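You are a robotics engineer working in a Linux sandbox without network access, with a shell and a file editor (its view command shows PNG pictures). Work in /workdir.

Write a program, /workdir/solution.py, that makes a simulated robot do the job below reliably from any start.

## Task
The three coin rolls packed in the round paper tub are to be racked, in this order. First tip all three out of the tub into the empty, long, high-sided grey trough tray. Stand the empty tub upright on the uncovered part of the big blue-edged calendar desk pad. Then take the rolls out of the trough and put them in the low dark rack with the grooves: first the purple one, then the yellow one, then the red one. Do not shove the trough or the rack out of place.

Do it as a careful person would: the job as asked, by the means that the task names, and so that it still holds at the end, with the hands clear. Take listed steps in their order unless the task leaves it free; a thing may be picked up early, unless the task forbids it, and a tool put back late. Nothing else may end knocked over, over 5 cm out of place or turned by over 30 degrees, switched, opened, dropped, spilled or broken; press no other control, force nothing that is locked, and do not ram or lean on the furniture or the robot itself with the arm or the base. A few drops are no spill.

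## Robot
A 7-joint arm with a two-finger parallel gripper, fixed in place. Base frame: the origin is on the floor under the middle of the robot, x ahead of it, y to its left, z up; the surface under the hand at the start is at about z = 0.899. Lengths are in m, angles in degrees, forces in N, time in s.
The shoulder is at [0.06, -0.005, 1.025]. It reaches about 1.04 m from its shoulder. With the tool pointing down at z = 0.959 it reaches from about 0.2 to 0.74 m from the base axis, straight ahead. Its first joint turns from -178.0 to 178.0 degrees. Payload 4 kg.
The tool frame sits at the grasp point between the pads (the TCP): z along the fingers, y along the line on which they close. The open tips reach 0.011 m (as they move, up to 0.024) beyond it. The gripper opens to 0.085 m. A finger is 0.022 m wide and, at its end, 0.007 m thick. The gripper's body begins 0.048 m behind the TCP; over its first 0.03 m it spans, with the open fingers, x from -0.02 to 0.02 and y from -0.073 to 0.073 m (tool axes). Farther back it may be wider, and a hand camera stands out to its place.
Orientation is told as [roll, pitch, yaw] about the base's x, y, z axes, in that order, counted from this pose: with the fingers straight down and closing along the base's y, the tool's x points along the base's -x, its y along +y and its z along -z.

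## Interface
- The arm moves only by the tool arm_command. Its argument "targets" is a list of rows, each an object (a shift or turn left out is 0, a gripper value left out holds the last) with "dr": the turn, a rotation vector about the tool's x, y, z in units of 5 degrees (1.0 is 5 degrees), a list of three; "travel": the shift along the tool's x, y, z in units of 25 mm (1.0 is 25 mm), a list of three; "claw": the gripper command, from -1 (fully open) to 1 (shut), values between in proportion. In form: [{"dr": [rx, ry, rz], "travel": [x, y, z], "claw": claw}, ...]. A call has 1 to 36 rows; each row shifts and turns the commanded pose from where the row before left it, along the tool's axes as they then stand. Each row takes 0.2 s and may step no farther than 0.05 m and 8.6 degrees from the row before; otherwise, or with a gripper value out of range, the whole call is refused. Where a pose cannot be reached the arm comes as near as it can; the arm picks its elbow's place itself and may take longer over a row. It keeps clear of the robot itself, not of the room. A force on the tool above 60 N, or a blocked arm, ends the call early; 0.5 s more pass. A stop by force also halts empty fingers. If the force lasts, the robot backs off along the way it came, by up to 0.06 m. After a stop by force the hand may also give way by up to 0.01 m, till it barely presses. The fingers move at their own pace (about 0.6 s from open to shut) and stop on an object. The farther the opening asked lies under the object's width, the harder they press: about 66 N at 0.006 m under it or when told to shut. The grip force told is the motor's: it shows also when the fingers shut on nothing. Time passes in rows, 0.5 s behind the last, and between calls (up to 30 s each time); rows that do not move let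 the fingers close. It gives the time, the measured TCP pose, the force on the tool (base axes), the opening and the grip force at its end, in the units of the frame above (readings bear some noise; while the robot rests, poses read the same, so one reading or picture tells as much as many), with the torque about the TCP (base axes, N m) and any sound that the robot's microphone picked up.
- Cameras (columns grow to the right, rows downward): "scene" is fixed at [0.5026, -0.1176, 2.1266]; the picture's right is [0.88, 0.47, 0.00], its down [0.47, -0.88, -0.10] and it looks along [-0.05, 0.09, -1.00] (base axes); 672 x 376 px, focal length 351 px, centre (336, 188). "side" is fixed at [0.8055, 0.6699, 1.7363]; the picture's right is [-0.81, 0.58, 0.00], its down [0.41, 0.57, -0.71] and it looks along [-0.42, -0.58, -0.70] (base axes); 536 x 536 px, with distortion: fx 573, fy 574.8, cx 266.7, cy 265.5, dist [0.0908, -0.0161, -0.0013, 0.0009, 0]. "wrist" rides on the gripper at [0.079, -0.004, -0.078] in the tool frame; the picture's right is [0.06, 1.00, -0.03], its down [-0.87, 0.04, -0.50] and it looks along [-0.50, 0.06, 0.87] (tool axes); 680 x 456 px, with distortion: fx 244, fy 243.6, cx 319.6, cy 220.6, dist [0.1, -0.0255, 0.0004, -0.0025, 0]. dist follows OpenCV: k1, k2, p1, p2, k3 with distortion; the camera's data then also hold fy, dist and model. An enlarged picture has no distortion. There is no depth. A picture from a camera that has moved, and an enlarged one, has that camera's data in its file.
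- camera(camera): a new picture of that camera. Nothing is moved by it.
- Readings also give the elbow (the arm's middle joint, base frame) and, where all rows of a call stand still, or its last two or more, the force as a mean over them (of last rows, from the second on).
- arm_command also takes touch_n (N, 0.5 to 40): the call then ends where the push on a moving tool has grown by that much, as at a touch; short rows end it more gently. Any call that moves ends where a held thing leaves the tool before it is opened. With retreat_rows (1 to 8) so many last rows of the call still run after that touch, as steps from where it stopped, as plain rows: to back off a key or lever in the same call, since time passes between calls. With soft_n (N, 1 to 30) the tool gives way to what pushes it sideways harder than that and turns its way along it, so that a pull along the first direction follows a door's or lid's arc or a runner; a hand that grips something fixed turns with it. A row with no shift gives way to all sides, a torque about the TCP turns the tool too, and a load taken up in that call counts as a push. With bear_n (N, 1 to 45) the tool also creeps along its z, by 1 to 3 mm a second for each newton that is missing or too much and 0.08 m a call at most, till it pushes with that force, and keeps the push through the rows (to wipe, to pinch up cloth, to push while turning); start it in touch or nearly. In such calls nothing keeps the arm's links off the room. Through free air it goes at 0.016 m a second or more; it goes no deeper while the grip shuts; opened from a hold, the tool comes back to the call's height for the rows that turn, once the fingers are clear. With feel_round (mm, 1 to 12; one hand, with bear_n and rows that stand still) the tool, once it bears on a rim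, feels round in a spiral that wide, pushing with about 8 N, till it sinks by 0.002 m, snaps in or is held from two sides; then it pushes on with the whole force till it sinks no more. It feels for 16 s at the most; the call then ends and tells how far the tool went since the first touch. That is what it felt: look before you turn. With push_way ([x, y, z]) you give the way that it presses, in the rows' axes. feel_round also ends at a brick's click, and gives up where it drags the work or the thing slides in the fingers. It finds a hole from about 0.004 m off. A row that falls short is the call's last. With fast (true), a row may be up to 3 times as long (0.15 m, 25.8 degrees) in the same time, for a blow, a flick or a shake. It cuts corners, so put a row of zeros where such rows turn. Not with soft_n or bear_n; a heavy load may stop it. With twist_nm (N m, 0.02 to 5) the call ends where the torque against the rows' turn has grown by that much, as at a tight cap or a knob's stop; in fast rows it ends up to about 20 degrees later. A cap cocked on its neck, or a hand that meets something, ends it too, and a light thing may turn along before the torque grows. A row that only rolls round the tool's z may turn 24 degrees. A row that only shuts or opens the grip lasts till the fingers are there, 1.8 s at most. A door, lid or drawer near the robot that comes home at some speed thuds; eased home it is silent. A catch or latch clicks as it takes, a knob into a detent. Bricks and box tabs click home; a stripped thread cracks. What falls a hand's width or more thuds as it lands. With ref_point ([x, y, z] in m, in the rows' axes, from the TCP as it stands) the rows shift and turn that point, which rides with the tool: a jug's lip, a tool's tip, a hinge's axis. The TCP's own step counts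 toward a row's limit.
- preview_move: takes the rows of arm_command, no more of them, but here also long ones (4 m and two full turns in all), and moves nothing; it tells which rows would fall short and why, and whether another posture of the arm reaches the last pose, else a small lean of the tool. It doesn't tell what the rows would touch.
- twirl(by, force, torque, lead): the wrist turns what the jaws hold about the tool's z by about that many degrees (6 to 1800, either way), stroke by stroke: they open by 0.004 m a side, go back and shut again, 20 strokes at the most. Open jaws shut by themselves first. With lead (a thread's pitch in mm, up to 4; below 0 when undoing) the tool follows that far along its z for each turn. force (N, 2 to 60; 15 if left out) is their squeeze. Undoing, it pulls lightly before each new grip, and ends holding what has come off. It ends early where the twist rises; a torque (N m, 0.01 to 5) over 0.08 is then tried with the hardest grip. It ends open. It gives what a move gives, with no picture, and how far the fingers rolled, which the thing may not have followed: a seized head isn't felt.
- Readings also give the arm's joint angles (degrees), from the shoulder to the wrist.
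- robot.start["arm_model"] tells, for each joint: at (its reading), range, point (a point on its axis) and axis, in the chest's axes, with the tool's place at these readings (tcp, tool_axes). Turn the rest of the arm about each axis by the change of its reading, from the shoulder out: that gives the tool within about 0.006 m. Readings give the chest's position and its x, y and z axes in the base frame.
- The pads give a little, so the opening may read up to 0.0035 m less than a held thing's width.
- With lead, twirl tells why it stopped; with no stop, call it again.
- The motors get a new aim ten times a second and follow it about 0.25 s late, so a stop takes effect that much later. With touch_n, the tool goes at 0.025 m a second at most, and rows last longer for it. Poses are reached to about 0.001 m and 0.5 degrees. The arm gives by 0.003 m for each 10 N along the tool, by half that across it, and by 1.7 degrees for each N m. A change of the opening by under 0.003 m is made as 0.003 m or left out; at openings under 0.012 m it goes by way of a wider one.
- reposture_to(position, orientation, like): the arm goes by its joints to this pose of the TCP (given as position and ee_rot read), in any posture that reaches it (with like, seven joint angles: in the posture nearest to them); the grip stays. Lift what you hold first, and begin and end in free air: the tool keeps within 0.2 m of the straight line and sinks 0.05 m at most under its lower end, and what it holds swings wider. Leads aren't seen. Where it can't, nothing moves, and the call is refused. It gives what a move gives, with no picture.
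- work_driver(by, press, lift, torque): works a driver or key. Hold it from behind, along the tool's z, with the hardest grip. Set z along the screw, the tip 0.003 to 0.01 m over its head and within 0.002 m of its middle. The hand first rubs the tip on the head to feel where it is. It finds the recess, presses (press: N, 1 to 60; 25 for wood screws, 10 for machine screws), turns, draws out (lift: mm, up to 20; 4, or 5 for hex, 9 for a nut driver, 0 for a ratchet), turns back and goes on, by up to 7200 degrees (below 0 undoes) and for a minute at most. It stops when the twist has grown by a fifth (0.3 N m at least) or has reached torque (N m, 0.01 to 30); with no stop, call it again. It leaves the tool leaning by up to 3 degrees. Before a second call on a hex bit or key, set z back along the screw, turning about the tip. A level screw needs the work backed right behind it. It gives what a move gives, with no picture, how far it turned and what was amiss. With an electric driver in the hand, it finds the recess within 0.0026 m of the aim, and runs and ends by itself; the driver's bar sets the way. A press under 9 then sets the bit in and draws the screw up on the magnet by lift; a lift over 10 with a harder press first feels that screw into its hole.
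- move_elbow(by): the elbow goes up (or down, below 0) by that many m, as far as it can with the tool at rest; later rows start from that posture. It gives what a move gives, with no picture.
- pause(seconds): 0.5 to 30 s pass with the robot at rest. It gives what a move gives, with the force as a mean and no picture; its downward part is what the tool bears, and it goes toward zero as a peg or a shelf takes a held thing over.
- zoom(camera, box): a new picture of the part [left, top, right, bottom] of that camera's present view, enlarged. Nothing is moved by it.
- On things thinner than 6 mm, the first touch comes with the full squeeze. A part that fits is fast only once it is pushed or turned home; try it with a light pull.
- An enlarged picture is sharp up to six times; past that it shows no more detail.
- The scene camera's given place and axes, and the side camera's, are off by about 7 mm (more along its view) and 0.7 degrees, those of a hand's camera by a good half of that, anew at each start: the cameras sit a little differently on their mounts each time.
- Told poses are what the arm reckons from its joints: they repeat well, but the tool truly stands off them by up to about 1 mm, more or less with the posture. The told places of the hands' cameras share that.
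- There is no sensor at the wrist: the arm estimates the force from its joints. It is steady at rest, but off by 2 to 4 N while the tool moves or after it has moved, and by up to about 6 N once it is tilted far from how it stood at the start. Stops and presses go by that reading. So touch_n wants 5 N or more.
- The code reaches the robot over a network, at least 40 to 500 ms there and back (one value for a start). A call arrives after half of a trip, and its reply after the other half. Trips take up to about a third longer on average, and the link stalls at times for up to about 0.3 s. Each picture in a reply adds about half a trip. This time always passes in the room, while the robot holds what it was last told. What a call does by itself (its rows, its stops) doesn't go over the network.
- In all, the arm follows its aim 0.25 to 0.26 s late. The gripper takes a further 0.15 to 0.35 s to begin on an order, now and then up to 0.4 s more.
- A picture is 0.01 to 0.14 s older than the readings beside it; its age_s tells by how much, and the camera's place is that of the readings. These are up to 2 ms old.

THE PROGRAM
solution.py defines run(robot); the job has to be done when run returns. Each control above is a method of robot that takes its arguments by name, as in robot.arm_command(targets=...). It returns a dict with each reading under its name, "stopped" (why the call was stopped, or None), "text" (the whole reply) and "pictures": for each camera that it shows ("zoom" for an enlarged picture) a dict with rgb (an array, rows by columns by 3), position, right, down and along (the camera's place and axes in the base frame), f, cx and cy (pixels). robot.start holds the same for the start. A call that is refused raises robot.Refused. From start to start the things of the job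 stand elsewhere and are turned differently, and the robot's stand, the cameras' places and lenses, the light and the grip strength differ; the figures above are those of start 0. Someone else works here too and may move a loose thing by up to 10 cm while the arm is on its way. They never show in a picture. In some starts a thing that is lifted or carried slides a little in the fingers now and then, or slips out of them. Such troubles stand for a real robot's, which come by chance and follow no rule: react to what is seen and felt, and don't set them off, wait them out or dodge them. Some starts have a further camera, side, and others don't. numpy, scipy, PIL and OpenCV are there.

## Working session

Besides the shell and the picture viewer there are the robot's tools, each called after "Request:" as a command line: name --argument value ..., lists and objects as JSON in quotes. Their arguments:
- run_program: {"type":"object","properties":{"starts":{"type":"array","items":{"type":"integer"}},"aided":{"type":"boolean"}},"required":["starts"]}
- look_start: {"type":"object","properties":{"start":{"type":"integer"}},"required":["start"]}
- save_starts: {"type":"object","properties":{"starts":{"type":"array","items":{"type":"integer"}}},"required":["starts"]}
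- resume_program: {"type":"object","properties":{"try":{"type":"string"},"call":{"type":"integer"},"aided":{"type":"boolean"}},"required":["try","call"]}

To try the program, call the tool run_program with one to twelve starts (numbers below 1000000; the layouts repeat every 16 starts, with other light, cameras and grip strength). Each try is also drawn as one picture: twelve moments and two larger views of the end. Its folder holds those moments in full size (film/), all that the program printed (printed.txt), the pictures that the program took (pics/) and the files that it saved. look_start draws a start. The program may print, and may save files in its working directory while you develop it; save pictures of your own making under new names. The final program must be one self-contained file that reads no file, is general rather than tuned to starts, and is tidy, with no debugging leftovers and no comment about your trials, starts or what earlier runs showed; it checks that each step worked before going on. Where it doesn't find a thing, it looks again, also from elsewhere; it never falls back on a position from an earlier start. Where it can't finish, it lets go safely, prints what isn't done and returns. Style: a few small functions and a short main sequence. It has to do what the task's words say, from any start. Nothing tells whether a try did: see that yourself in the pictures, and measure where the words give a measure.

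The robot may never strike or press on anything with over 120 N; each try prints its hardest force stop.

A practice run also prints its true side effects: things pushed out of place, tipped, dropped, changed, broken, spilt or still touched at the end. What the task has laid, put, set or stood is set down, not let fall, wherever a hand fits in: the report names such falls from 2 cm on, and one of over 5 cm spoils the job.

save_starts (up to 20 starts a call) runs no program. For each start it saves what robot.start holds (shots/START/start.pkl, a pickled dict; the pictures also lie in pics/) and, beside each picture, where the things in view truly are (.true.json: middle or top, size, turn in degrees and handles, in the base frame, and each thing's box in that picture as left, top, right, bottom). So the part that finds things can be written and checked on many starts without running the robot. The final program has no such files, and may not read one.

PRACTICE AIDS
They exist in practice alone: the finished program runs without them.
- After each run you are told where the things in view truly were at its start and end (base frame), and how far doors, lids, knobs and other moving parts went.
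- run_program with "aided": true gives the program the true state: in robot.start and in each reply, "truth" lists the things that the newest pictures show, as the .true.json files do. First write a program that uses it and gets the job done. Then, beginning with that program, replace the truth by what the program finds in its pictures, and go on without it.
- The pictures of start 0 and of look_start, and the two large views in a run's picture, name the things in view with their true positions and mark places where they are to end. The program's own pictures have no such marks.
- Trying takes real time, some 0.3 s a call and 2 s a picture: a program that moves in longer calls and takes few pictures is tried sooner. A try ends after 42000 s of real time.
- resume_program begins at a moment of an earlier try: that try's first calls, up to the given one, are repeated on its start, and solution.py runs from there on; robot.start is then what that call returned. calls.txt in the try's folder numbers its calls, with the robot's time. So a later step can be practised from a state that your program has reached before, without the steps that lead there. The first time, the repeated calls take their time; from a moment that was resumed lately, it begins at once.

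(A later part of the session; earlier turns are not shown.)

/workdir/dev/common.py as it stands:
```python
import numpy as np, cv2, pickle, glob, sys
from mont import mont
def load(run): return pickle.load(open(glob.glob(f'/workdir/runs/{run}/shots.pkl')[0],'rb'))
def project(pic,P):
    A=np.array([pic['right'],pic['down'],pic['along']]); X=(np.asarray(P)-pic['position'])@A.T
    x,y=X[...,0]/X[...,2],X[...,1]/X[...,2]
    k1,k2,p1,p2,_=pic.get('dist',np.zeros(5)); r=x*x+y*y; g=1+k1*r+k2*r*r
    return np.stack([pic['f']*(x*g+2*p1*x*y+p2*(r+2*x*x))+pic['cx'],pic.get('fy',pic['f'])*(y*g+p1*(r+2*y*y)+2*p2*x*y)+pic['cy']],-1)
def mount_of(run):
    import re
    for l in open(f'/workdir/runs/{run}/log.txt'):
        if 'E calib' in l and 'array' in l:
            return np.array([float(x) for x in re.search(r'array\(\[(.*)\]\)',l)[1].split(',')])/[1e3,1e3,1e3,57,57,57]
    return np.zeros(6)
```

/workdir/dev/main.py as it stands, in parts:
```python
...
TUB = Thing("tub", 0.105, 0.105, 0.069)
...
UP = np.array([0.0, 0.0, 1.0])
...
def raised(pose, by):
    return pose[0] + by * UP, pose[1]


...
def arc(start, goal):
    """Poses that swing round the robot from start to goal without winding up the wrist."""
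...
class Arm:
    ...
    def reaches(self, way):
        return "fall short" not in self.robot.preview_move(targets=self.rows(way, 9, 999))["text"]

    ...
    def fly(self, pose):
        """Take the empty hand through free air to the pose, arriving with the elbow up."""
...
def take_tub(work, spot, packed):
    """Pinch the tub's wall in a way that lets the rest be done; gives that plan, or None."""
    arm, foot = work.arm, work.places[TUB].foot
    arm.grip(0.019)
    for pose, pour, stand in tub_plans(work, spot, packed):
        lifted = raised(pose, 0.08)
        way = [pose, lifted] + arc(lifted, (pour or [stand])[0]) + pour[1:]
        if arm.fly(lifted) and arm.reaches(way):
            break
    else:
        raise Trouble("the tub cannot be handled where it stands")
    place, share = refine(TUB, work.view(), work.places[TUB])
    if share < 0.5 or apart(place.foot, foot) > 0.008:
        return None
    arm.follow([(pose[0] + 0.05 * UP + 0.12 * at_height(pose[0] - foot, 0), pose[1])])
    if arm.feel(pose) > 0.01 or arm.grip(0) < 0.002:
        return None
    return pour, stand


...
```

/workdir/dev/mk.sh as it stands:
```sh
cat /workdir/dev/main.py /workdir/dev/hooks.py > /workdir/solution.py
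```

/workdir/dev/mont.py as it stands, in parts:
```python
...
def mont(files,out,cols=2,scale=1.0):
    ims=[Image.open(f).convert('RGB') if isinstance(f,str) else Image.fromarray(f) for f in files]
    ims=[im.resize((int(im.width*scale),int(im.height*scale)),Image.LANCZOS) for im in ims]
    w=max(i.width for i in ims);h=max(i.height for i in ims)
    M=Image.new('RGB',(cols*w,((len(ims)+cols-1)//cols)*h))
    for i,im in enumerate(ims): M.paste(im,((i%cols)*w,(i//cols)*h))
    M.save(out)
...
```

```bash
cd /workdir && sed -n 12,60p runs/024_start45/log.txt | cut -c1-200; echo; grep -n -E "tub in hand|refine tub" runs/024_start44/log.txt | cut -c1-150
```

```text
 23.8 E search rack 1.89 err [-1. -9.] 0.0
 23.8 E search trough 1.64 err [  1. -11.] 1.0
 33.1   #10 repost 0 [0.3783, -0.0564, 1.0698] q [-35, -6, -18, 109, -6, 66, 20] w 0.0853 g 0 F [0.8, 0.7, 1.1] 
 33.1   #11 picture 5 wrist
 33.1 E search trough 1.55 err [ 1. -2.] 1.0
 33.1 E refine trough 0.90 err [0.3 1. ] -0.6
 33.1   #12 picture 6 scene
 33.1 E spot [0.422, 0.38, 0.9] [0.442, 0.385, 0.899]
 33.1   #13 picture 7 scene
 33.1 E search tub 1.69 err [  2. -14.] 
 41.8   #14 repost 0 [0.5065, 0.1569, 1.0598] q [7, 30, -13, 65, -2, 94, 136] w 0.0853 g 0 F [1.3, -1.6, 0.3] 
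 41.8   #15 picture 8 wrist
 41.8 E search tub 1.04 err [ 0.5 -3.5] 
 41.8 E refine tub 1.00 err [ 0.5 -0.5] 
 44.0   #16 arm_co 1 [0.5065, 0.1568, 1.0601] q [7, 30, -13, 65, -2, 94, 136] w 0.0189 g 0 F [1.2, -1.4, 0.2] 
 48.2   #17 repost 0 [0.4073, 0.219, 1.0389] q [-24, -8, -41, 128, -49, 28, 72] w 0.0189 g 0 F [-1.3, -3.1, -1.1] 
 48.2   #19 picture 9 wrist
 48.2 E refine tub 0.43 err [-1.  -5.4] 
 49.9   #20 arm_co 1 [0.4074, 0.2192, 1.0391] q [-24, -8, -41, 128, -49, 28, 72] w 0.0189 g 0 F [-1.7, -2.8, -1.2] 
 54.1   #21 repost 0 [0.5056, 0.1723, 1.0595] q [9, 31, -14, 64, -2, 94, 136] w 0.0189 g 0 F [-0.8, 0.3, 0.7] 
 54.1   #22 picture 10 wrist
 54.1 E search tub 1.05 err [-1.  1.] 
 54.1 E refine tub 1.00 err [ 0.5 -0.5] 
 55.6   #23 arm_co 1 [0.5056, 0.1721, 1.0597] q [9, 31, -14, 64, -2, 94, 135] w 0.0189 g 0 F [-0.8, 0.3, 0.6] 
 60.0   #24 repost 0 [0.4067, 0.2196, 1.0392] q [-24, -8, -41, 128, -48, 27, 71] w 0.0189 g 0 F [-1.0, -2.3, -0.6] 
 60.0   #26 picture 11 wrist
 60.0 E refine tub 0.43 err [-1.  -5.4] 
 61.6   #27 arm_co 1 [0.407, 0.2192, 1.0396] q [-24, -8, -41, 128, -48, 28, 71] w 0.0189 g 0 F [-1.2, -2.6, -0.8] 
 66.0   #28 repost 0 [0.5062, 0.173, 1.0602] q [9, 31, -13, 64, -1, 94, 135] w 0.0189 g 0 F [0.2, -0.7, 0.7] 
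 66.0   #29 picture 12 wrist
 66.0 E search tub 1.06 err [-1.  1.] 
 66.0 E refine tub 1.00 err [ 0.1 -0.5] 
 67.5   #30 arm_co 1 [0.5056, 0.1723, 1.0604] q [9, 31, -13, 64, -2, 94, 135] w 0.0189 g 0 F [1.9, -1.5, -0.9] 
 71.8   #31 repost 0 [0.4064, 0.2196, 1.0391] q [-26, -9, -42, 128, -49, 28, 72] w 0.0189 g 0 F [-0.9, -2.7, 0.8] 
 71.8   #33 picture 13 wrist
 71.8 E refine tub 0.38 err [-1.8 -5.7] 
 73.3   #34 arm_co 1 [0.4068, 0.2194, 1.0389] q [-26, -9, -42, 128, -49, 28, 72] w 0.0189 g 0 F [-1.3, -2.5, -0.2] 
 77.6   #35 repost 0 [0.5053, 0.1724, 1.0605] q [10, 31, -12, 64, -2, 94, 136] w 0.0189 g 0 F [-0.7, 1.8, 1.8] 
 77.6   #36 picture 14 wrist
 77.6 E search tub 1.00 err [-1.4  1. ] 
 77.6 E refine tub 1.00 err [ 0.1 -0.9] 
 79.1   #37 arm_co 1 [0.5053, 0.1723, 1.0605] q [10, 31, -12, 64, -2, 94, 136] w 0.0189 g 0 F [-0.7, 1.5, 2.0] 
 83.3   #38 repost 0 [0.4066, 0.2183, 1.0396] q [-27, -9, -42, 128, -49, 28, 73] w 0.0189 g 0 F [-2.0, -1.0, -2.3] 
 83.3   #40 picture 15 wrist
 83.3 E refine tub 0.41 err [-1.4 -5.8] 
 85.0   #41 arm_co 1 [0.4066, 0.2185, 1.0397] q [-27, -9, -42, 128, -49, 28, 73] w 0.0189 g 0 F [-2.2, -1.0, -2.3] 
 89.3   #42 repost 0 [0.5057, 0.1722, 1.0603] q [9, 31, -14, 64, -1, 94, 135] w 0.0189 g 0 F [0.5, -1.0, -0.6] 
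 89.3   #43 picture 16 wrist
 89.3 E search tub 0.97 err [1.6 0.6] 

25: 45.4 E refine tub 1.00 err [ 0.1 -1.4] 
29: 50.4 E refine tub 0.50 err [ 0.8 -1.8] 
32: 55.5     tub in hand [-18.5  44.8  28.5] tilt 0 foot 0
34: 57.3     tub in hand [-18.8  44.9  28.1] tilt 0 foot 80
36: 62.8     tub in hand [-19.7  45.   27.9] tilt 1 foot 81
40: 67.6     tub in hand [-19.   45.1  28.3] tilt 80 foot 38
42: 73.1     tub in hand [-18.6  45.7  28.9] tilt 113 foot 40
44: 77.6     tub in hand [-19.1  44.4  28.4] tilt 1 foot 82
55: 91.5 E refine tub 1.00 err [ 0.5 -0.3] 
```

```bash
cd /workdir/dev && cat mont.py && python -c "
from common import *
L=[]
for r in ['024_start45','024_start47','024_start37','024_start44']:
    S=load(r); L.append(S[9]['pic']['rgb'])
S=load('024_start44'); L+= [S[10]['pic']['rgb'],S[11]['pic']['rgb']]
mont(L,'/tmp/m.png',2,1)
"
```

```text
import sys
from PIL import Image
def mont(files,out,cols=2,scale=1.0):
    ims=[Image.open(f).convert('RGB') if isinstance(f,str) else Image.fromarray(f) for f in files]
    ims=[im.resize((int(im.width*scale),int(im.height*scale)),Image.LANCZOS) for im in ims]
    w=max(i.width for i in ims);h=max(i.height for i in ims)
    M=Image.new('RGB',(cols*w,((len(ims)+cols-1)//cols)*h))
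    for i,im in enumerate(ims): M.paste(im,((i%cols)*w,(i//cols)*h))
    M.save(out)
if __name__=='__main__':
    mont(sys.argv[3:],'/tmp/m.png',int(sys.argv[1]),float(sys.argv[2]))
```

View /tmp/m.png

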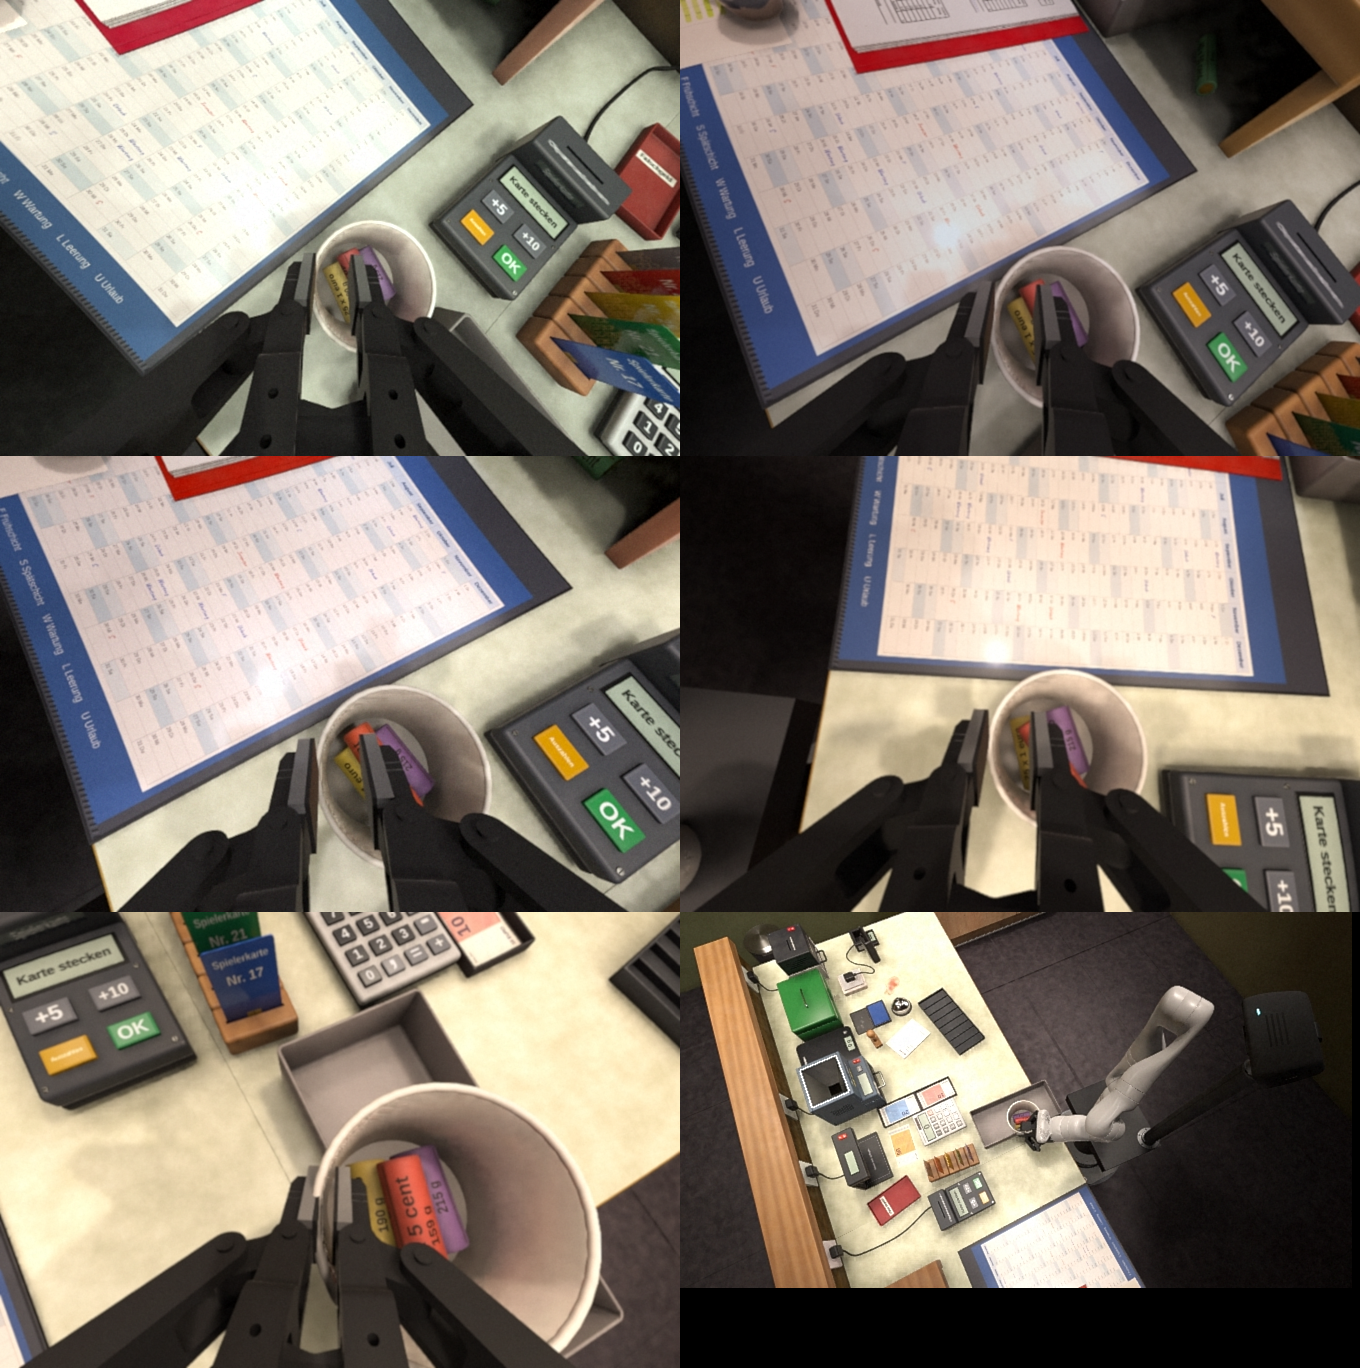

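```bash
cd /workdir && python - <<'E'
s=open('dev/main.py').read()
s=s.replace("""        lifted = raised(pose, 0.08)
        way = [pose, lifted] + arc(lifted, (pour or [stand])[0]) + pour[1:]
        if arm.fly(lifted) and arm.reaches(way):
            break
""","""        hover, lifted = (foot + TUB.height * UP - pose[1] @ [0.03, 0.02, 0.125], pose[1]), raised(pose, 0.08)
        if arm.fly(hover) and arm.reaches([pose, lifted] + arc(lifted, (pour or [stand])[0]) + pour[1:]):
            break
""")
open('dev/main.py','w').write(s)
E
sh dev/mk.sh
```

```text
(no output)
```

Request:
run_program --starts '[45,47,37]' --aided true

```text
start 45: the program ran to its end; ended at 509 s after 205 calls; force stops 0; side effects: none; picture: runs/025_start45/film.png
truly, at the start (base frame, m): paper tub middle [0.447, 0.193, 0.931], turned -99.0 degrees; narrow tray middle [0.439, -0.038, 0.921], turned 1.0 degrees; desk pad top [0.442, 0.385, 0.899], turned -87.0 degrees; two euro coin roll middle [0.464, 0.191, 0.913], turned 81.0 degrees; coin roll tray middle [0.444, -0.43, 0.905], turned 80.0 degrees; one euro coin roll middle [0.43, 0.196, 0.912], turned 77.0 degrees; five cent coin roll middle [0.445, 0.194, 0.928], turned -100.0 degrees; player card middle [0.581, -0.009, 0.944], turned -87.0 degrees; ok key middle [0.591, 0.108, 0.93], slid to -0.0 (shut 0.0, open 0.002); player card middle [0.617, -0.007, 0.944], turned -87.0 degrees; pay out key middle [0.588, 0.16, 0.93], slid to -0.0 (shut 0.0, open 0.002); plus ten key middle [0.629, 0.11, 0.93], slid to -0.0 (shut 0.0, open 0.002); plus five key middle [0.626, 0.162, 0.93], slid to -0.0 (shut 0.0, open 0.002); player card middle [0.653, -0.005, 0.944], turned -87.0 degrees; zero key middle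 [0.576, -0.116, 0.916], slid to -0.0 (shut 0.0, open 0.002); one key middle [0.601, -0.114, 0.916], slid to -0.0 (shut 0.0, open 0.002)
truly, at the end (base frame, m): paper tub middle [0.438, 0.409, 0.934], turned -94.0 degrees; narrow tray middle [0.443, -0.038, 0.921], turned 0.0 degrees; desk pad top [0.442, 0.385, 0.899], turned -87.0 degrees; two euro coin roll middle [0.449, -0.406, 0.914], turned -10.0 degrees; coin roll tray middle [0.444, -0.43, 0.905], turned 80.0 degrees; one euro coin roll middle [0.432, -0.49, 0.913], turned -10.0 degrees; five cent coin roll middle [0.442, -0.443, 0.911], turned 170.0 degrees; ten euro banknote middle [0.616, -0.264, 0.901], its own corners [[0.556, -0.303, 0.901], [0.683, -0.292, 0.901], [0.677, -0.226, 0.901], [0.55, -0.236, 0.901]], 100% lying open; plus key middle [0.581, -0.199, 0.916], slid to -0.0 (shut 0.0, open 0.002); receipt pad middle [0.663, -0.516, 0.899], turned -103.0 degrees; minus key middle [0.607, -0.198, 0.916], slid to -0.0 (shut 0.0, open 0.002); equals key middle [0.579, -0.171, 0.916], slid to -0.0 (shut 0.0, open 0.002); three key middle [0.605, -0.17, 0.916], slid to -0.0 (shut 0.0, open 0.002); times key middle [0.632, -0.196, 0.916], slid to -0.0 (shut 0.0, open 0.002); bell button middle [0.621, -0.681, 0.956], slid to -0.0 (shut 0.0, open 0.005); comma key middle [0.577, -0.144, 0.916], slid to -0.0 (shut 0.0, open 0.002)
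truly, parts that move: ok key slides from 0 (shut) to 2 (open) mm: -0 at the start, -0 to -0 on the way, -0 at the end; pay out key slides from 0 (shut) to 2 (open) mm: -0 at the start, -0 to -0 on the way, -0 at the end; plus ten key slides from 0 (shut) to 2 (open) mm: -0 at the start, -0 to -0 on the way, -0 at the end; plus five key slides from 0 (shut) to 2 (open) mm: -0 at the start, -0 to -0 on the way, -0 at the end; zero key slides from 0 (shut) to 2 (open) mm: -0 at the start, -0 to -0 on the way, -0 at the end; one key slides from 0 (shut) to 2 (open) mm: -0 at the start, -0 to -0 on the way, -0 at the end; comma key slides from 0 (shut) to 2 (open) mm: -0 at the start, -0 to -0 on the way, -0 at the end; equals key slides from 0 (shut) to 2 (open) mm: -0 at the start, -0 to -0 on the way, -0 at the end

start 47: the program ran to its end; ended at 229 s after 103 calls; force stops 0; side effects: none; picture: runs/025_start47/film.png
truly, at the start (base frame, m): paper tub middle [0.546, 0.17, 0.925], turned -103.0 degrees; narrow tray middle [0.486, -0.051, 0.915], turned 3.0 degrees; desk pad top [0.55, 0.35, 0.894], turned -94.0 degrees; two euro coin roll middle [0.557, 0.168, 0.907], turned 82.0 degrees; coin roll tray middle [0.416, -0.442, 0.9], turned 109.0 degrees; one euro coin roll middle [0.53, 0.172, 0.906], turned 83.0 degrees; five cent coin roll middle [0.541, 0.172, 0.925], turned -97.0 degrees; player card middle [0.648, -0.043, 0.938], turned -101.0 degrees; ok key middle [0.661, 0.055, 0.924], slid to -0.0 (shut 0.0, open 0.002); player card middle [0.683, -0.05, 0.938], turned -101.0 degrees; zero key middle [0.615, -0.164, 0.91], slid to -0.0 (shut 0.0, open 0.002); pay out key middle [0.664, 0.107, 0.924], slid to -0.0 (shut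 0.0, open 0.002); comma key middle [0.613, -0.192, 0.91], slid to -0.0 (shut 0.0, open 0.002); one key middle [0.641, -0.166, 0.91], slid to -0.0 (shut 0.0, open 0.002); plus ten key middle [0.698, 0.052, 0.924], slid to -0.0 (shut 0.0, open 0.002); equals key middle [0.611, -0.22, 0.91], slid to -0.0 (shut 0.0, open 0.002)
truly, at the end (base frame, m): paper tub middle [0.575, 0.359, 0.928], turned -122.0 degrees; narrow tray middle [0.487, -0.054, 0.915], turned 3.0 degrees; desk pad top [0.55, 0.35, 0.894], turned -94.0 degrees; two euro coin roll middle [0.412, -0.429, 0.908], turned 19.0 degrees; coin roll tray middle [0.416, -0.442, 0.9], turned 109.0 degrees; one euro coin roll middle [0.422, -0.459, 0.907], turned 19.0 degrees; five cent coin roll middle [0.398, -0.389, 0.905], turned -161.0 degrees; receipt pad middle [0.634, -0.542, 0.894], turned -49.0 degrees; ten euro banknote middle [0.636, -0.317, 0.895], its own corners [[0.571, -0.348, 0.895], [0.698, -0.354, 0.895], [0.701, -0.287, 0.895], [0.574, -0.281, 0.895]], 100% lying open; plus key middle [0.609, -0.248, 0.91], slid to -0.0 (shut 0.0, open 0.002); bell button middle [0.586, -0.731, 0.95], slid to -0.0 (shut 0.0, open 0.005); minus key middle [0.635, -0.25, 0.91], slid to -0.0 (shut 0.0, open 0.002); equals key middle [0.611, -0.22, 0.91], slid to -0.0 (shut 0.0, open 0.002); desk bell middle [0.586, -0.731, 0.916], turned -94.0 degrees; three key middle [0.637, -0.222, 0.91], slid to -0.0 (shut 0.0, open 0.002); times key middle [0.661, -0.252, 0.91], slid to -0.0 (shut 0.0, open 0.002)
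truly, parts that move: ok key slides from 0 (shut) to 2 (open) mm: -0 at the start, -0 to -0 on the way, -0 at the end; zero key slides from 0 (shut) to 2 (open) mm: -0 at the start, -0 to -0 on the way, -0 at the end; pay out key slides from 0 (shut) to 2 (open) mm: -0 at the start, -0 to -0 on the way, -0 at the end; comma key slides from 0 (shut) to 2 (open) mm: -0 at the start, -0 to -0 on the way, -0 at the end; one key slides from 0 (shut) to 2 (open) mm: -0 at the start, -0 to -0 on the way, -0 at the end; plus ten key slides from 0 (shut) to 2 (open) mm: -0 at the start, -0 to -0 on the way, -0 at the end; equals key slides from 0 (shut) to 2 (open) mm: -0 at the start, -0 to -0 on the way, -0 at the end; plus five key slides from 0 (shut) to 2 (open) mm: -0 at the start, -0 to -0 on the way, -0 at the end

start 37: the program ran to its end; ended at 210 s after 89 calls; force stops 0; side effects: none; picture: runs/025_start37/film.png
truly, at the start (base frame, m): paper tub middle [0.499, 0.175, 0.93], turned -83.0 degrees; narrow tray middle [0.398, -0.088, 0.92], turned -177.0 degrees; desk pad top [0.501, 0.358, 0.898], turned -93.0 degrees; two euro coin roll middle [0.513, 0.173, 0.912], turned 95.0 degrees; coin roll tray middle [0.405, -0.419, 0.904], turned -102.0 degrees; one euro coin roll middle [0.486, 0.173, 0.911], turned 97.0 degrees; five cent coin roll middle [0.494, 0.177, 0.932], turned 90.0 degrees
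truly, at the end (base frame, m): paper tub middle [0.491, 0.36, 0.933], turned -106.0 degrees; narrow tray middle [0.398, -0.088, 0.92], turned -177.0 degrees; desk pad top [0.501, 0.358, 0.898], turned -93.0 degrees; two euro coin roll middle [0.409, -0.396, 0.913], turned -12.0 degrees; coin roll tray middle [0.405, -0.419, 0.904], turned -102.0 degrees; one euro coin roll middle [0.4, -0.438, 0.912], turned -12.0 degrees; five cent coin roll middle [0.415, -0.365, 0.911], turned -12.0 degrees; plus key middle [0.557, -0.229, 0.915], slid to -0.0 (shut 0.0, open 0.002); ten euro banknote middle [0.6, -0.307, 0.9], its own corners [[0.535, -0.339, 0.9], [0.662, -0.342, 0.9], [0.664, -0.276, 0.9], [0.537, -0.272, 0.9]], 100% lying open; minus key middle [0.583, -0.232, 0.915], slid to -0.0 (shut 0.0, open 0.002); equals key middle [0.56, -0.201, 0.915], slid to -0.0 (shut 0.0, open 0.002); times key middle [0.609, -0.235, 0.915], slid to -0.0 (shut 0.0, open 0.002); three key middle [0.586, -0.204, 0.915], slid to -0.0 (shut 0.0, open 0.002); comma key middle [0.563, -0.173, 0.915], slid to -0.0 (shut 0.0, open 0.002); receipt pad middle [0.593, -0.6, 0.898], turned -139.0 degrees; six key middle [0.612, -0.207, 0.915], slid to -0.0 (shut 0.0, open 0.002)
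truly, parts that move: pay out key slides from 0 (shut) to 2 (open) mm: -0 at the start, -0 to -0 on the way, -0 at the end; plus five key slides from 0 (shut) to 2 (open) mm: -0 at the start, -0 to -0 on the way, -0 at the end; ok key slides from 0 (shut) to 2 (open) mm: -0 at the start, -0 to -0 on the way, -0 at the end; plus ten key slides from 0 (shut) to 2 (open) mm: -0 at the start, -0 to -0 on the way, -0 at the end; zero key slides from 0 (shut) to 2 (open) mm: -0 at the start, -0 to -0 on the way, -0 at the end; comma key slides from 0 (shut) to 2 (open) mm: -0 at the start, -0 to -0 on the way, -0 at the end; equals key slides from 0 (shut) to 2 (open) mm: -0 at the start, -0 to -0 on the way, -0 at the end; plus key slides from 0 (shut) to 2 (open) mm: -0 at the start, -0 to -0 on the way, -0 at the end
```

```bash
cd /workdir && python dev/sm.py 025 | grep -v -E "calib"; grep -E "tub in hand" runs/025_start45/log.txt | cut -c1-150
```

```text
== 025_start37
105.7 E grasps purple 320 (end, open 14, held, ([ 3. , 0. , 13.8]), lean 0, wrist -56) in trough [(p, [-69, -1, 17], 96), (y, [-39, 8, 16], 95), (r, [-94, -5, 15], 95)]
137.8 E roll purple 1 0.82 err [-0.1 -1.  24.2] -0.9 pitch 2
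141.1 E grasps yellow 558 (end, open 14, held, ([ 0. , 0. , 13.1]), lean 0, wrist -60) 
174.3 E roll purple 1 0.92 err [ 1.  -0.9 14.1] -0.1 pitch 0
177.7 E grasps red 482 (end, open 14, held, ([ 0. , 0. , 10.8]), lean 0, wrist -54) 
209.6 E roll purple 1 0.84 err [ 2.6 -2.2 24.7] -0.7 pitch 0
209.6 real 253 refused 0 previews 0 {'trough': (0.4, 0.96), 'tub': (0.9, 1.0), 'rack': (0.9, 1.0), 'roll1': (24.7, 0.82), 'roll2': (1.2, 0.99)}
== 025_start45
164.1 E grasps purple 0 None in trough [(p, [-72, 37, 17], 66), (y, [-103, 35, 16], 73), (r, [-129, 32, 15], 75)]
180.0 NUDGED purple
188.4 E grasps purple 0 None in trough [(p, [-72, 37, 17], 67), (y, [-103, 35, 16], 73), (r, [-129, 32, 15], 75)]
203.7 NUDGED purple
241.4 E grasps yellow 0 None in trough [(p, [-368, -9, 17], 79), (y, [-104, 36, 16], 72), (r, [-130, 32, 15], 75)]
256.4 NUDGED yellow
264.0 E grasps yellow 0 None in trough [(p, [-367, -9, 17], 80), (y, [-97, 34, 16], 72), (r, [-128, 32, 15], 74)]
278.4 NUDGED yellow
316.5 E grasps red 0 None in trough [(p, [-368, -10, 17], 80), (y, [-448, 6, 16], 81), (r, [-129, 31, 15], 74)]
331.1 NUDGED red
338.3 E grasps red 0 None in trough [(p, [-369, -9, 17], 80), (y, [-450, 7, 16], 81), (r, [-130, 32, 15], 75)]
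352.0 NUDGED red
359.1 E grasps red 0 None in trough [(p, [-368, -7, 17], 79), (y, [-448, 9, 16], 80), (r, [-129, 32, 15], 75)]
372.9 NUDGED red
380.1 E grasps red 0 None in trough [(p, [-368, -7, 17], 79), (y, [-449, 9, 16], 80), (r, [-129, 32, 15], 75)]
394.0 NUDGED red
401.1 E grasps red 0 None in trough [(p, [-369, -6, 17], 79), (y, [-449, 10, 16], 80), (r, [-129, 32, 15], 76)]
414.8 NUDGED red
421.9 E grasps red 0 None in trough [(p, [-369, -6, 17], 79), (y, [-449, 10, 16], 80), (r, [-129, 32, 15], 76)]
435.9 NUDGED red
443.1 E grasps red 0 None in trough [(p, [-368, -5, 17], 79), (y, [-448, 12, 16], 80), (r, [-129, 32, 15], 76)]
456.9 NUDGED red
464.1 E grasps red 0 None in trough [(p, [-369, -4, 17], 79), (y, [-449, 12, 16], 80), (r, [-129, 32, 15], 76)]
477.7 NUDGED red
508.2 real 610 refused 0 previews 0 {'trough': (1.2, 0.93), 'tub': (3.1, 0.89), 'rack': (0.6, 1.0), 'roll1': (2.5, 0.94), 'roll2': (1.0, 0.96)}
== 025_start47
104.0 E grasps purple 660 (end, open 14, held, ([ 0. , 0. , 13.8]), lean 0, wrist -77) in trough [(p, [-40, 3, 17], 86), (y, [-138, 0, 16], 92), (r, [-113, 0, 15], 91)]
141.7 E grasps yellow 0 None in trough [(p, [-371, 97, 17], 104), (y, [-138, 0, 16], 92), (r, [-114, 0, 15], 91)]
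155.5 NUDGED yellow
198.6 E grasps red 530 (end, open 14, held, ([ 0. , 0. , 10.8]), lean 0, wrist -67) 
229.0 real 273 refused 3 previews 3 {'trough': (1.6, 0.78), 'tub': (0.9, 0.98), 'rack': (0.4, 1.0), 'roll1': (3.9, 0.86), 'roll2': (2.3, 0.75)}
 54.1     tub in hand [-19.4  43.5  28.1] tilt 0 foot 0
 56.4     tub in hand [-19.4  44.1  28.7] tilt 0 foot 80
 60.4     tub in hand [-19.7  44.2  28.3] tilt 0 foot 80
 65.6     tub in hand [-16.9  46.   28.6] tilt 79 foot 18
 71.2     tub in hand [ 0.2 46.1 42.6] tilt 93 foot 43
 76.3     tub in hand [-8.  42.8 45.3] tilt 31 foot 44
 80.4     tub in hand [-8.2 42.3 45.3] tilt 30 foot -8
 81.8     tub in hand [-8.6 42.9 45.2] tilt 29 foot -8
112.8     tub in hand [-18.4  43.1  24.6] tilt 0 foot 3
114.8     tub in hand [-18.6  43.3  24.8] tilt 1 foot 82
119.6     tub in hand [-16.4  44.2  28.3] tilt 6 foot 75
124.8     tub in hand [-14.2  45.3  28.2] tilt 77 foot 16
130.4     tub in hand [-2.5 45.7 38.5] tilt 97 foot 44
134.9     tub in hand [-2.3 45.4 38.5] tilt 33 foot 50
139.0     tub in hand [-2.3 45.4 39.4] tilt 33 foot -5
140.7     tub in hand [-3.3 45.7 37.8] tilt 32 foot -12
```

```bash
cd /workdir && sed -n 26,130p runs/025_start45/log.txt | cut -c1-190 | grep -v -E "picture|E search"
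```

```text
 43.7   #16 arm_co 1 [0.5069, 0.1566, 1.06] q [8, 30, -12, 65, -2, 94, 136] w 0.0189 g 0 F [1.2, -1.5, -1.5] 
 47.9   #17 repost 0 [0.3579, 0.1334, 1.0394] q [3, -18, 2, 137, -43, 36, 80] w 0.0189 g 0 F [0.1, -1.7, -1.5] 
 47.9 E refine tub 0.89 err [ 0.1 -0.1] 
 50.0   #20 arm_co 3 [0.4016, 0.2223, 1.009] q [10, -4, -14, 134, -47, 16, 69] w 0.0189 g 0 F [-0.5, -2.7, -0.8] 
 52.8   #21 arm_co 6 [0.4062, 0.219, 0.9594] q [13, 4, -11, 140, -101, 11, 126] w 0.0189 g 0 F [-0.7, -0.9, -1.2] 
 54.1     tub in hand [-19.4  43.5  28.1] tilt 0 foot 0
 54.1   #22 arm_co 1 [0.4071, 0.2203, 0.9597] q [13, 4, -11, 139, -101, 11, 125] w 0.0076 g 26 F [1.0, -2.2, 1.1] 
 56.4     tub in hand [-19.4  44.1  28.7] tilt 0 foot 80
 56.4   #23 arm_co 6 [0.4065, 0.2193, 1.0393] q [8, -7, -13, 129, -38, 24, 61] w 0.0076 g 26 F [-0.2, 0.0, -9.9] 
 60.4     tub in hand [-19.7  44.2  28.3] tilt 0 foot 80
 60.4   #24 arm_co 15 [0.4576, 0.0163, 1.0401] q [-17, 4, -49, 120, 53, 54, -90] w 0.0076 g 26 F [-2.0, -2.6, -8.2] 
 65.6     tub in hand [-16.9  46.   28.6] tilt 79 foot 18
 65.6   #27 arm_co 18 [0.4582, -0.062, 1.0211] q [-42, 22, 10, 116, -62, 79, 36] w 0.0076 g 26 F [-1.2, -2.2, -5.9] 
 71.2     tub in hand [ 0.2 46.1 42.6] tilt 93 foot 43
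 71.2   #28 arm_co 24 [0.4585, -0.0621, 1.0342] q [-50, 42, 5, 114, -68, 100, 36] w 0.0048 g 23 F [0.5, -4.6, -7.0] 
 76.3     tub in hand [-8.  42.8 45.3] tilt 31 foot 44
 76.3   #29 arm_co 19 [0.4572, 0.0161, 1.039] q [-18, 4, -50, 120, 52, 54, -89] w 0.0053 g 23 F [-1.3, -2.4, -8.2] 
 80.4     tub in hand [-8.2 42.3 45.3] tilt 30 foot -8
 80.4   #30 arm_co 16 [0.3807, 0.4098, 0.987] q [16, 23, -58, 117, 79, 36, -78] w 0.0053 g 24 F [-1.1, -2.8, -7.1] 
 81.8     tub in hand [-8.6 42.9 45.2] tilt 29 foot -8
 81.8   #31 arm_co 3 [0.3808, 0.4092, 0.9853] q [16, 24, -58, 118, 82, 37, -81] w 0.0053 g 24 F [-1.7, -0.6, -5.0] STOP stopped in row 2: the force on the tool changed by as much as was aske
 83.2   #32 arm_co 1 [0.3818, 0.409, 0.986] q [15, 24, -58, 118, 82, 36, -81] w 0.0181 g 0 F [-1.5, -1.6, 0.6] 
 84.4   #33 arm_co 2 [0.3812, 0.4085, 1.0071] q [12, 22, -61, 116, 75, 37, -74] w 0.0181 g 0 F [0.1, -0.6, -2.7] 
 95.8   #34 repost 0 [0.4824, 0.3818, 1.0598] q [35, 47, -11, 34, -1, 108, 134] w 0.0181 g 0 F [-1.5, -2.2, 0.8] 
 95.8 E refine tub 1.00 err [1.2 0.7] 
 97.3   #36 arm_co 1 [0.4824, 0.3817, 1.0599] q [35, 47, -11, 34, -1, 108, 134] w 0.0181 g 0 F [-1.6, -2.2, 1.2] 
106.5   #37 repost 0 [0.3504, 0.351, 1.0396] q [68, -1, 11, 124, 30, 20, -29] w 0.0181 g 0 F [-1.5, -1.1, 0.3] 
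106.5 E refine tub 1.00 err [3.1 1.4] 
108.7   #40 arm_co 3 [0.3936, 0.4411, 1.0088] q [66, 14, 9, 112, 30, 16, -31] w 0.0181 g 0 F [-1.7, -2.5, -0.6] 
111.5   #41 arm_co 6 [0.3978, 0.4387, 0.9592] q [73, 20, 19, 117, 35, 6, -37] w 0.0181 g 0 F [-0.5, -2.4, -0.9] 
112.8     tub in hand [-18.4  43.1  24.6] tilt 0 foot 3
112.8   #42 arm_co 1 [0.3982, 0.4383, 0.9595] q [72, 20, 18, 117, 34, 6, -37] w 0.0076 g 26 F [-0.4, -2.4, 0.0] 
114.8     tub in hand [-18.6  43.3  24.8] tilt 1 foot 82
114.8   #43 arm_co 6 [0.397, 0.4386, 1.0385] q [62, 12, 4, 109, 25, 22, -25] w 0.008 g 26 F [0.2, -2.0, -7.9] 
119.6     tub in hand [-16.4  44.2  28.3] tilt 6 foot 75
119.6   #44 arm_co 19 [0.4584, 0.0155, 1.0396] q [51, 1, 21, 122, 50, 51, -88] w 0.0071 g 26 F [-0.1, -2.2, -7.9] 
124.8     tub in hand [-14.2  45.3  28.2] tilt 77 foot 16
124.8   #47 arm_co 18 [0.4593, -0.0619, 1.0209] q [79, -57, 92, 118, -1, 41, -26] w 0.0071 g 26 F [-1.8, -1.5, -5.9] 
130.4     tub in hand [-2.5 45.7 38.5] tilt 97 foot 44
130.4   #48 arm_co 24 [0.4589, -0.0618, 1.0361] q [80, -82, 96, 116, -10, 44, -24] w 0.0048 g 23 F [-1.3, -2.9, -5.6] 
134.9     tub in hand [-2.3 45.4 38.5] tilt 33 foot 50
134.9   #49 arm_co 19 [0.4578, 0.0159, 1.0401] q [49, 1, 19, 122, 50, 51, -87] w 0.0048 g 23 F [-0.5, -4.1, -1.5] 
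139.0     tub in hand [-2.3 45.4 39.4] tilt 33 foot -5
139.0   #50 arm_co 16 [0.3823, 0.4094, 0.986] q [69, 13, 12, 119, 50, 14, -55] w 0.0048 g 23 F [-4.0, -3.0, -0.9] 
140.7     tub in hand [-3.3 45.7 37.8] tilt 32 foot -12
140.7   #51 arm_co 3 [0.3821, 0.4098, 0.9769] q [74, 14, 17, 121, 55, 11, -61] w 0.0048 g 24 F [-2.1, -1.9, -2.2] STOP stopped in row 3: the force on the tool changed by as much as was asked
142.2   #52 arm_co 1 [0.3819, 0.4092, 0.9769] q [72, 14, 15, 120, 53, 12, -59] w 0.0181 g 0 F [-1.8, -1.0, -3.2] 
143.4   #53 arm_co 2 [0.3823, 0.4091, 1.0068] q [66, 11, 7, 117, 43, 18, -48] w 0.0181 g 0 F [-1.1, -2.9, -1.6] 
153.6   #54 repost 0 [0.483, 0.3829, 1.0597] q [34, 47, -12, 34, 0, 108, 133] w 0.0181 g 0 F [2.5, 1.1, -0.3] 
153.6 E refine tub 0.98 err [ 1.4 -0. ] 
160.2   #57 repost 0 [0.3811, -0.4332, 1.0391] q [-50, 26, 15, 75, -17, 73, 57] w 0.0181 g 0 F [0.4, -2.4, -0.9] 
160.2 E refine rack 1.00 err [-0.6  0. ] 0.0
164.1   #59 repost 0 [0.3773, -0.0422, 1.0701] q [-34, -7, -21, 109, -6, 66, 15] w 0.0181 g 0 F [0.6, -1.4, 0.0] 
164.1 E refine trough 0.95 err [0.7 0. ] -0.1
164.1 E roll purple 1 1.00 err [-0.3 -0.9  0.8] -0.5 pitch 0
164.1 E roll yellow 1 1.00 err [ 0.1 -1.5  0.5] 1.2 pitch 0
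164.1 E roll red 1 1.00 err [-0.3 -1.5  0.5] 0.9 pitch 0
164.1 E grasps purple 0 None in trough [('p', [-72, 37, 17], 66), ('y', [-103, 35, 16], 73), ('r', [-129, 32, 15], 75)]
166.7   #61 arm_co 1 [0.3776, -0.0427, 1.07] q [-34, -7, -21, 109, -6, 66, 15] w 0.0 g 20 F [0.6, -1.3, 0.0] 
173.4   #62 repost 0 [0.4007, -0.1172, 1.0314] q [-32, 9, -14, 100, 2, 71, -98] w 0.0 g 21 F [0.4, -0.7, -0.7] 
174.6   #63 arm_co 2 [0.3993, -0.1175, 0.9954] q [-31, 11, -14, 105, 3, 65, -98] w 0.0 g 21 F [-0.3, -0.5, 0.5] 
177.6   #64 arm_co 6 [0.3994, -0.1174, 0.9503] q [-32, 14, -16, 110, 4, 57, -100] w 0.0 g 21 F [1.5, 0.2, 1.9] STOP stopped in row 6: the force on the tool changed by as much as was asked; t
180.0   #65 arm_co 8 [0.4146, -0.0851, 0.9613] q [-27, 14, -17, 108, 5, 59, -106] w 0.0 g 20 F [0.1, -3.7, -2.8] 
180.0 NUDGED purple
181.4   #66 arm_co 3 [0.4146, -0.0845, 1.0074] q [-27, 11, -16, 102, 4, 67, -105] w 0.0 g 21 F [0.8, -3.8, -1.8] 
188.4   #67 repost 0 [0.378, -0.0443, 1.0701] q [-30, -7, -17, 109, -5, 66, 15] w 0.0 g 20 F [-0.4, -2.1, 0.1] 
188.4 E refine trough 0.98 err [0.7 0.4] -0.1
188.4 E roll purple 1 0.97 err [-0.4 -0.9  0.8] 0.7 pitch 0
188.4 E roll yellow 1 0.94 err [ 0.  -1.5  0.5] 1.1 pitch 0
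188.4 E roll red 1 1.00 err [-0.3 -1.4  0.5] 1.2 pitch 0
188.4 E grasps purple 0 None in trough [('p', [-72, 37, 17], 67), ('y', [-103, 35, 16], 73), ('r', [-129, 32, 15], 75)]
190.6   #69 arm_co 1 [0.378, -0.0443, 1.07] q [-30, -7, -17, 109, -5, 66, 15] w 0.0 g 21 F [-0.3, -2.2, 0.0] 
197.2   #70 repost 0 [0.4001, -0.1171, 1.0315] q [-33, 9, -16, 100, 3, 71, -97] w 0.0 g 21 F [0.2, -0.8, -1.8] 
198.3   #71 arm_co 2 [0.3999, -0.1178, 0.9949] q [-32, 11, -15, 104, 3, 65, -98] w 0.0 g 21 F [0.4, -2.0, 0.7] 
201.3   #72 arm_co 6 [0.3997, -0.1181, 0.9502] q [-31, 14, -14, 110, 4, 56, -98] w 0.0 g 16 F [-1.5, 0.2, 2.0] STOP stopped in row 6: the force on the tool changed by as much as was asked; t
203.7   #73 arm_co 8 [0.4142, -0.084, 0.9616] q [-26, 14, -16, 108, 4, 59, -104] w 0.0 g 21 F [0.4, -2.7, -0.4] 
203.7 NUDGED purple
205.1   #74 arm_co 3 [0.4142, -0.0845, 1.0071] q [-26, 11, -15, 102, 3, 67, -103] w 0.0 g 21 F [0.9, -0.8, -1.0] 
211.9   #75 repost 0 [0.3779, -0.0444, 1.0705] q [-34, -6, -20, 109, -6, 66, 15] w 0.0 g 21 F [0.2, -1.1, 0.3] 
211.9 E refine trough 0.99 err [0.1 0. ] -0.1
211.9 E roll purple 1 1.00 err [-0.3  0.1 -0.2] -1.8 pitch 0
211.9 E roll yellow 1 1.00 err [-0.8 -1.4  0.5] 0.9 pitch 0
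211.9 E roll red 1 1.00 err [-0.  -1.6  0.5] 0.8 pitch 0
211.9 E grasps purple 34 ('side', 'open 10', 'held', array([ 0.,  0., 21.]), 'lean 12', 'wrist -11') in trough [('p', [-61, 32, 17], 64), ('y', [-102, 36, 16], 73), ('r', [-129, 32, 15], 75)
214.5   #77 arm_co 1 [0.378, -0.0444, 1.0705] q [-34, -6, -20, 109, -6, 66, 15] w 0.0359 g 0 F [0.1, -1.2, 0.3] 
```

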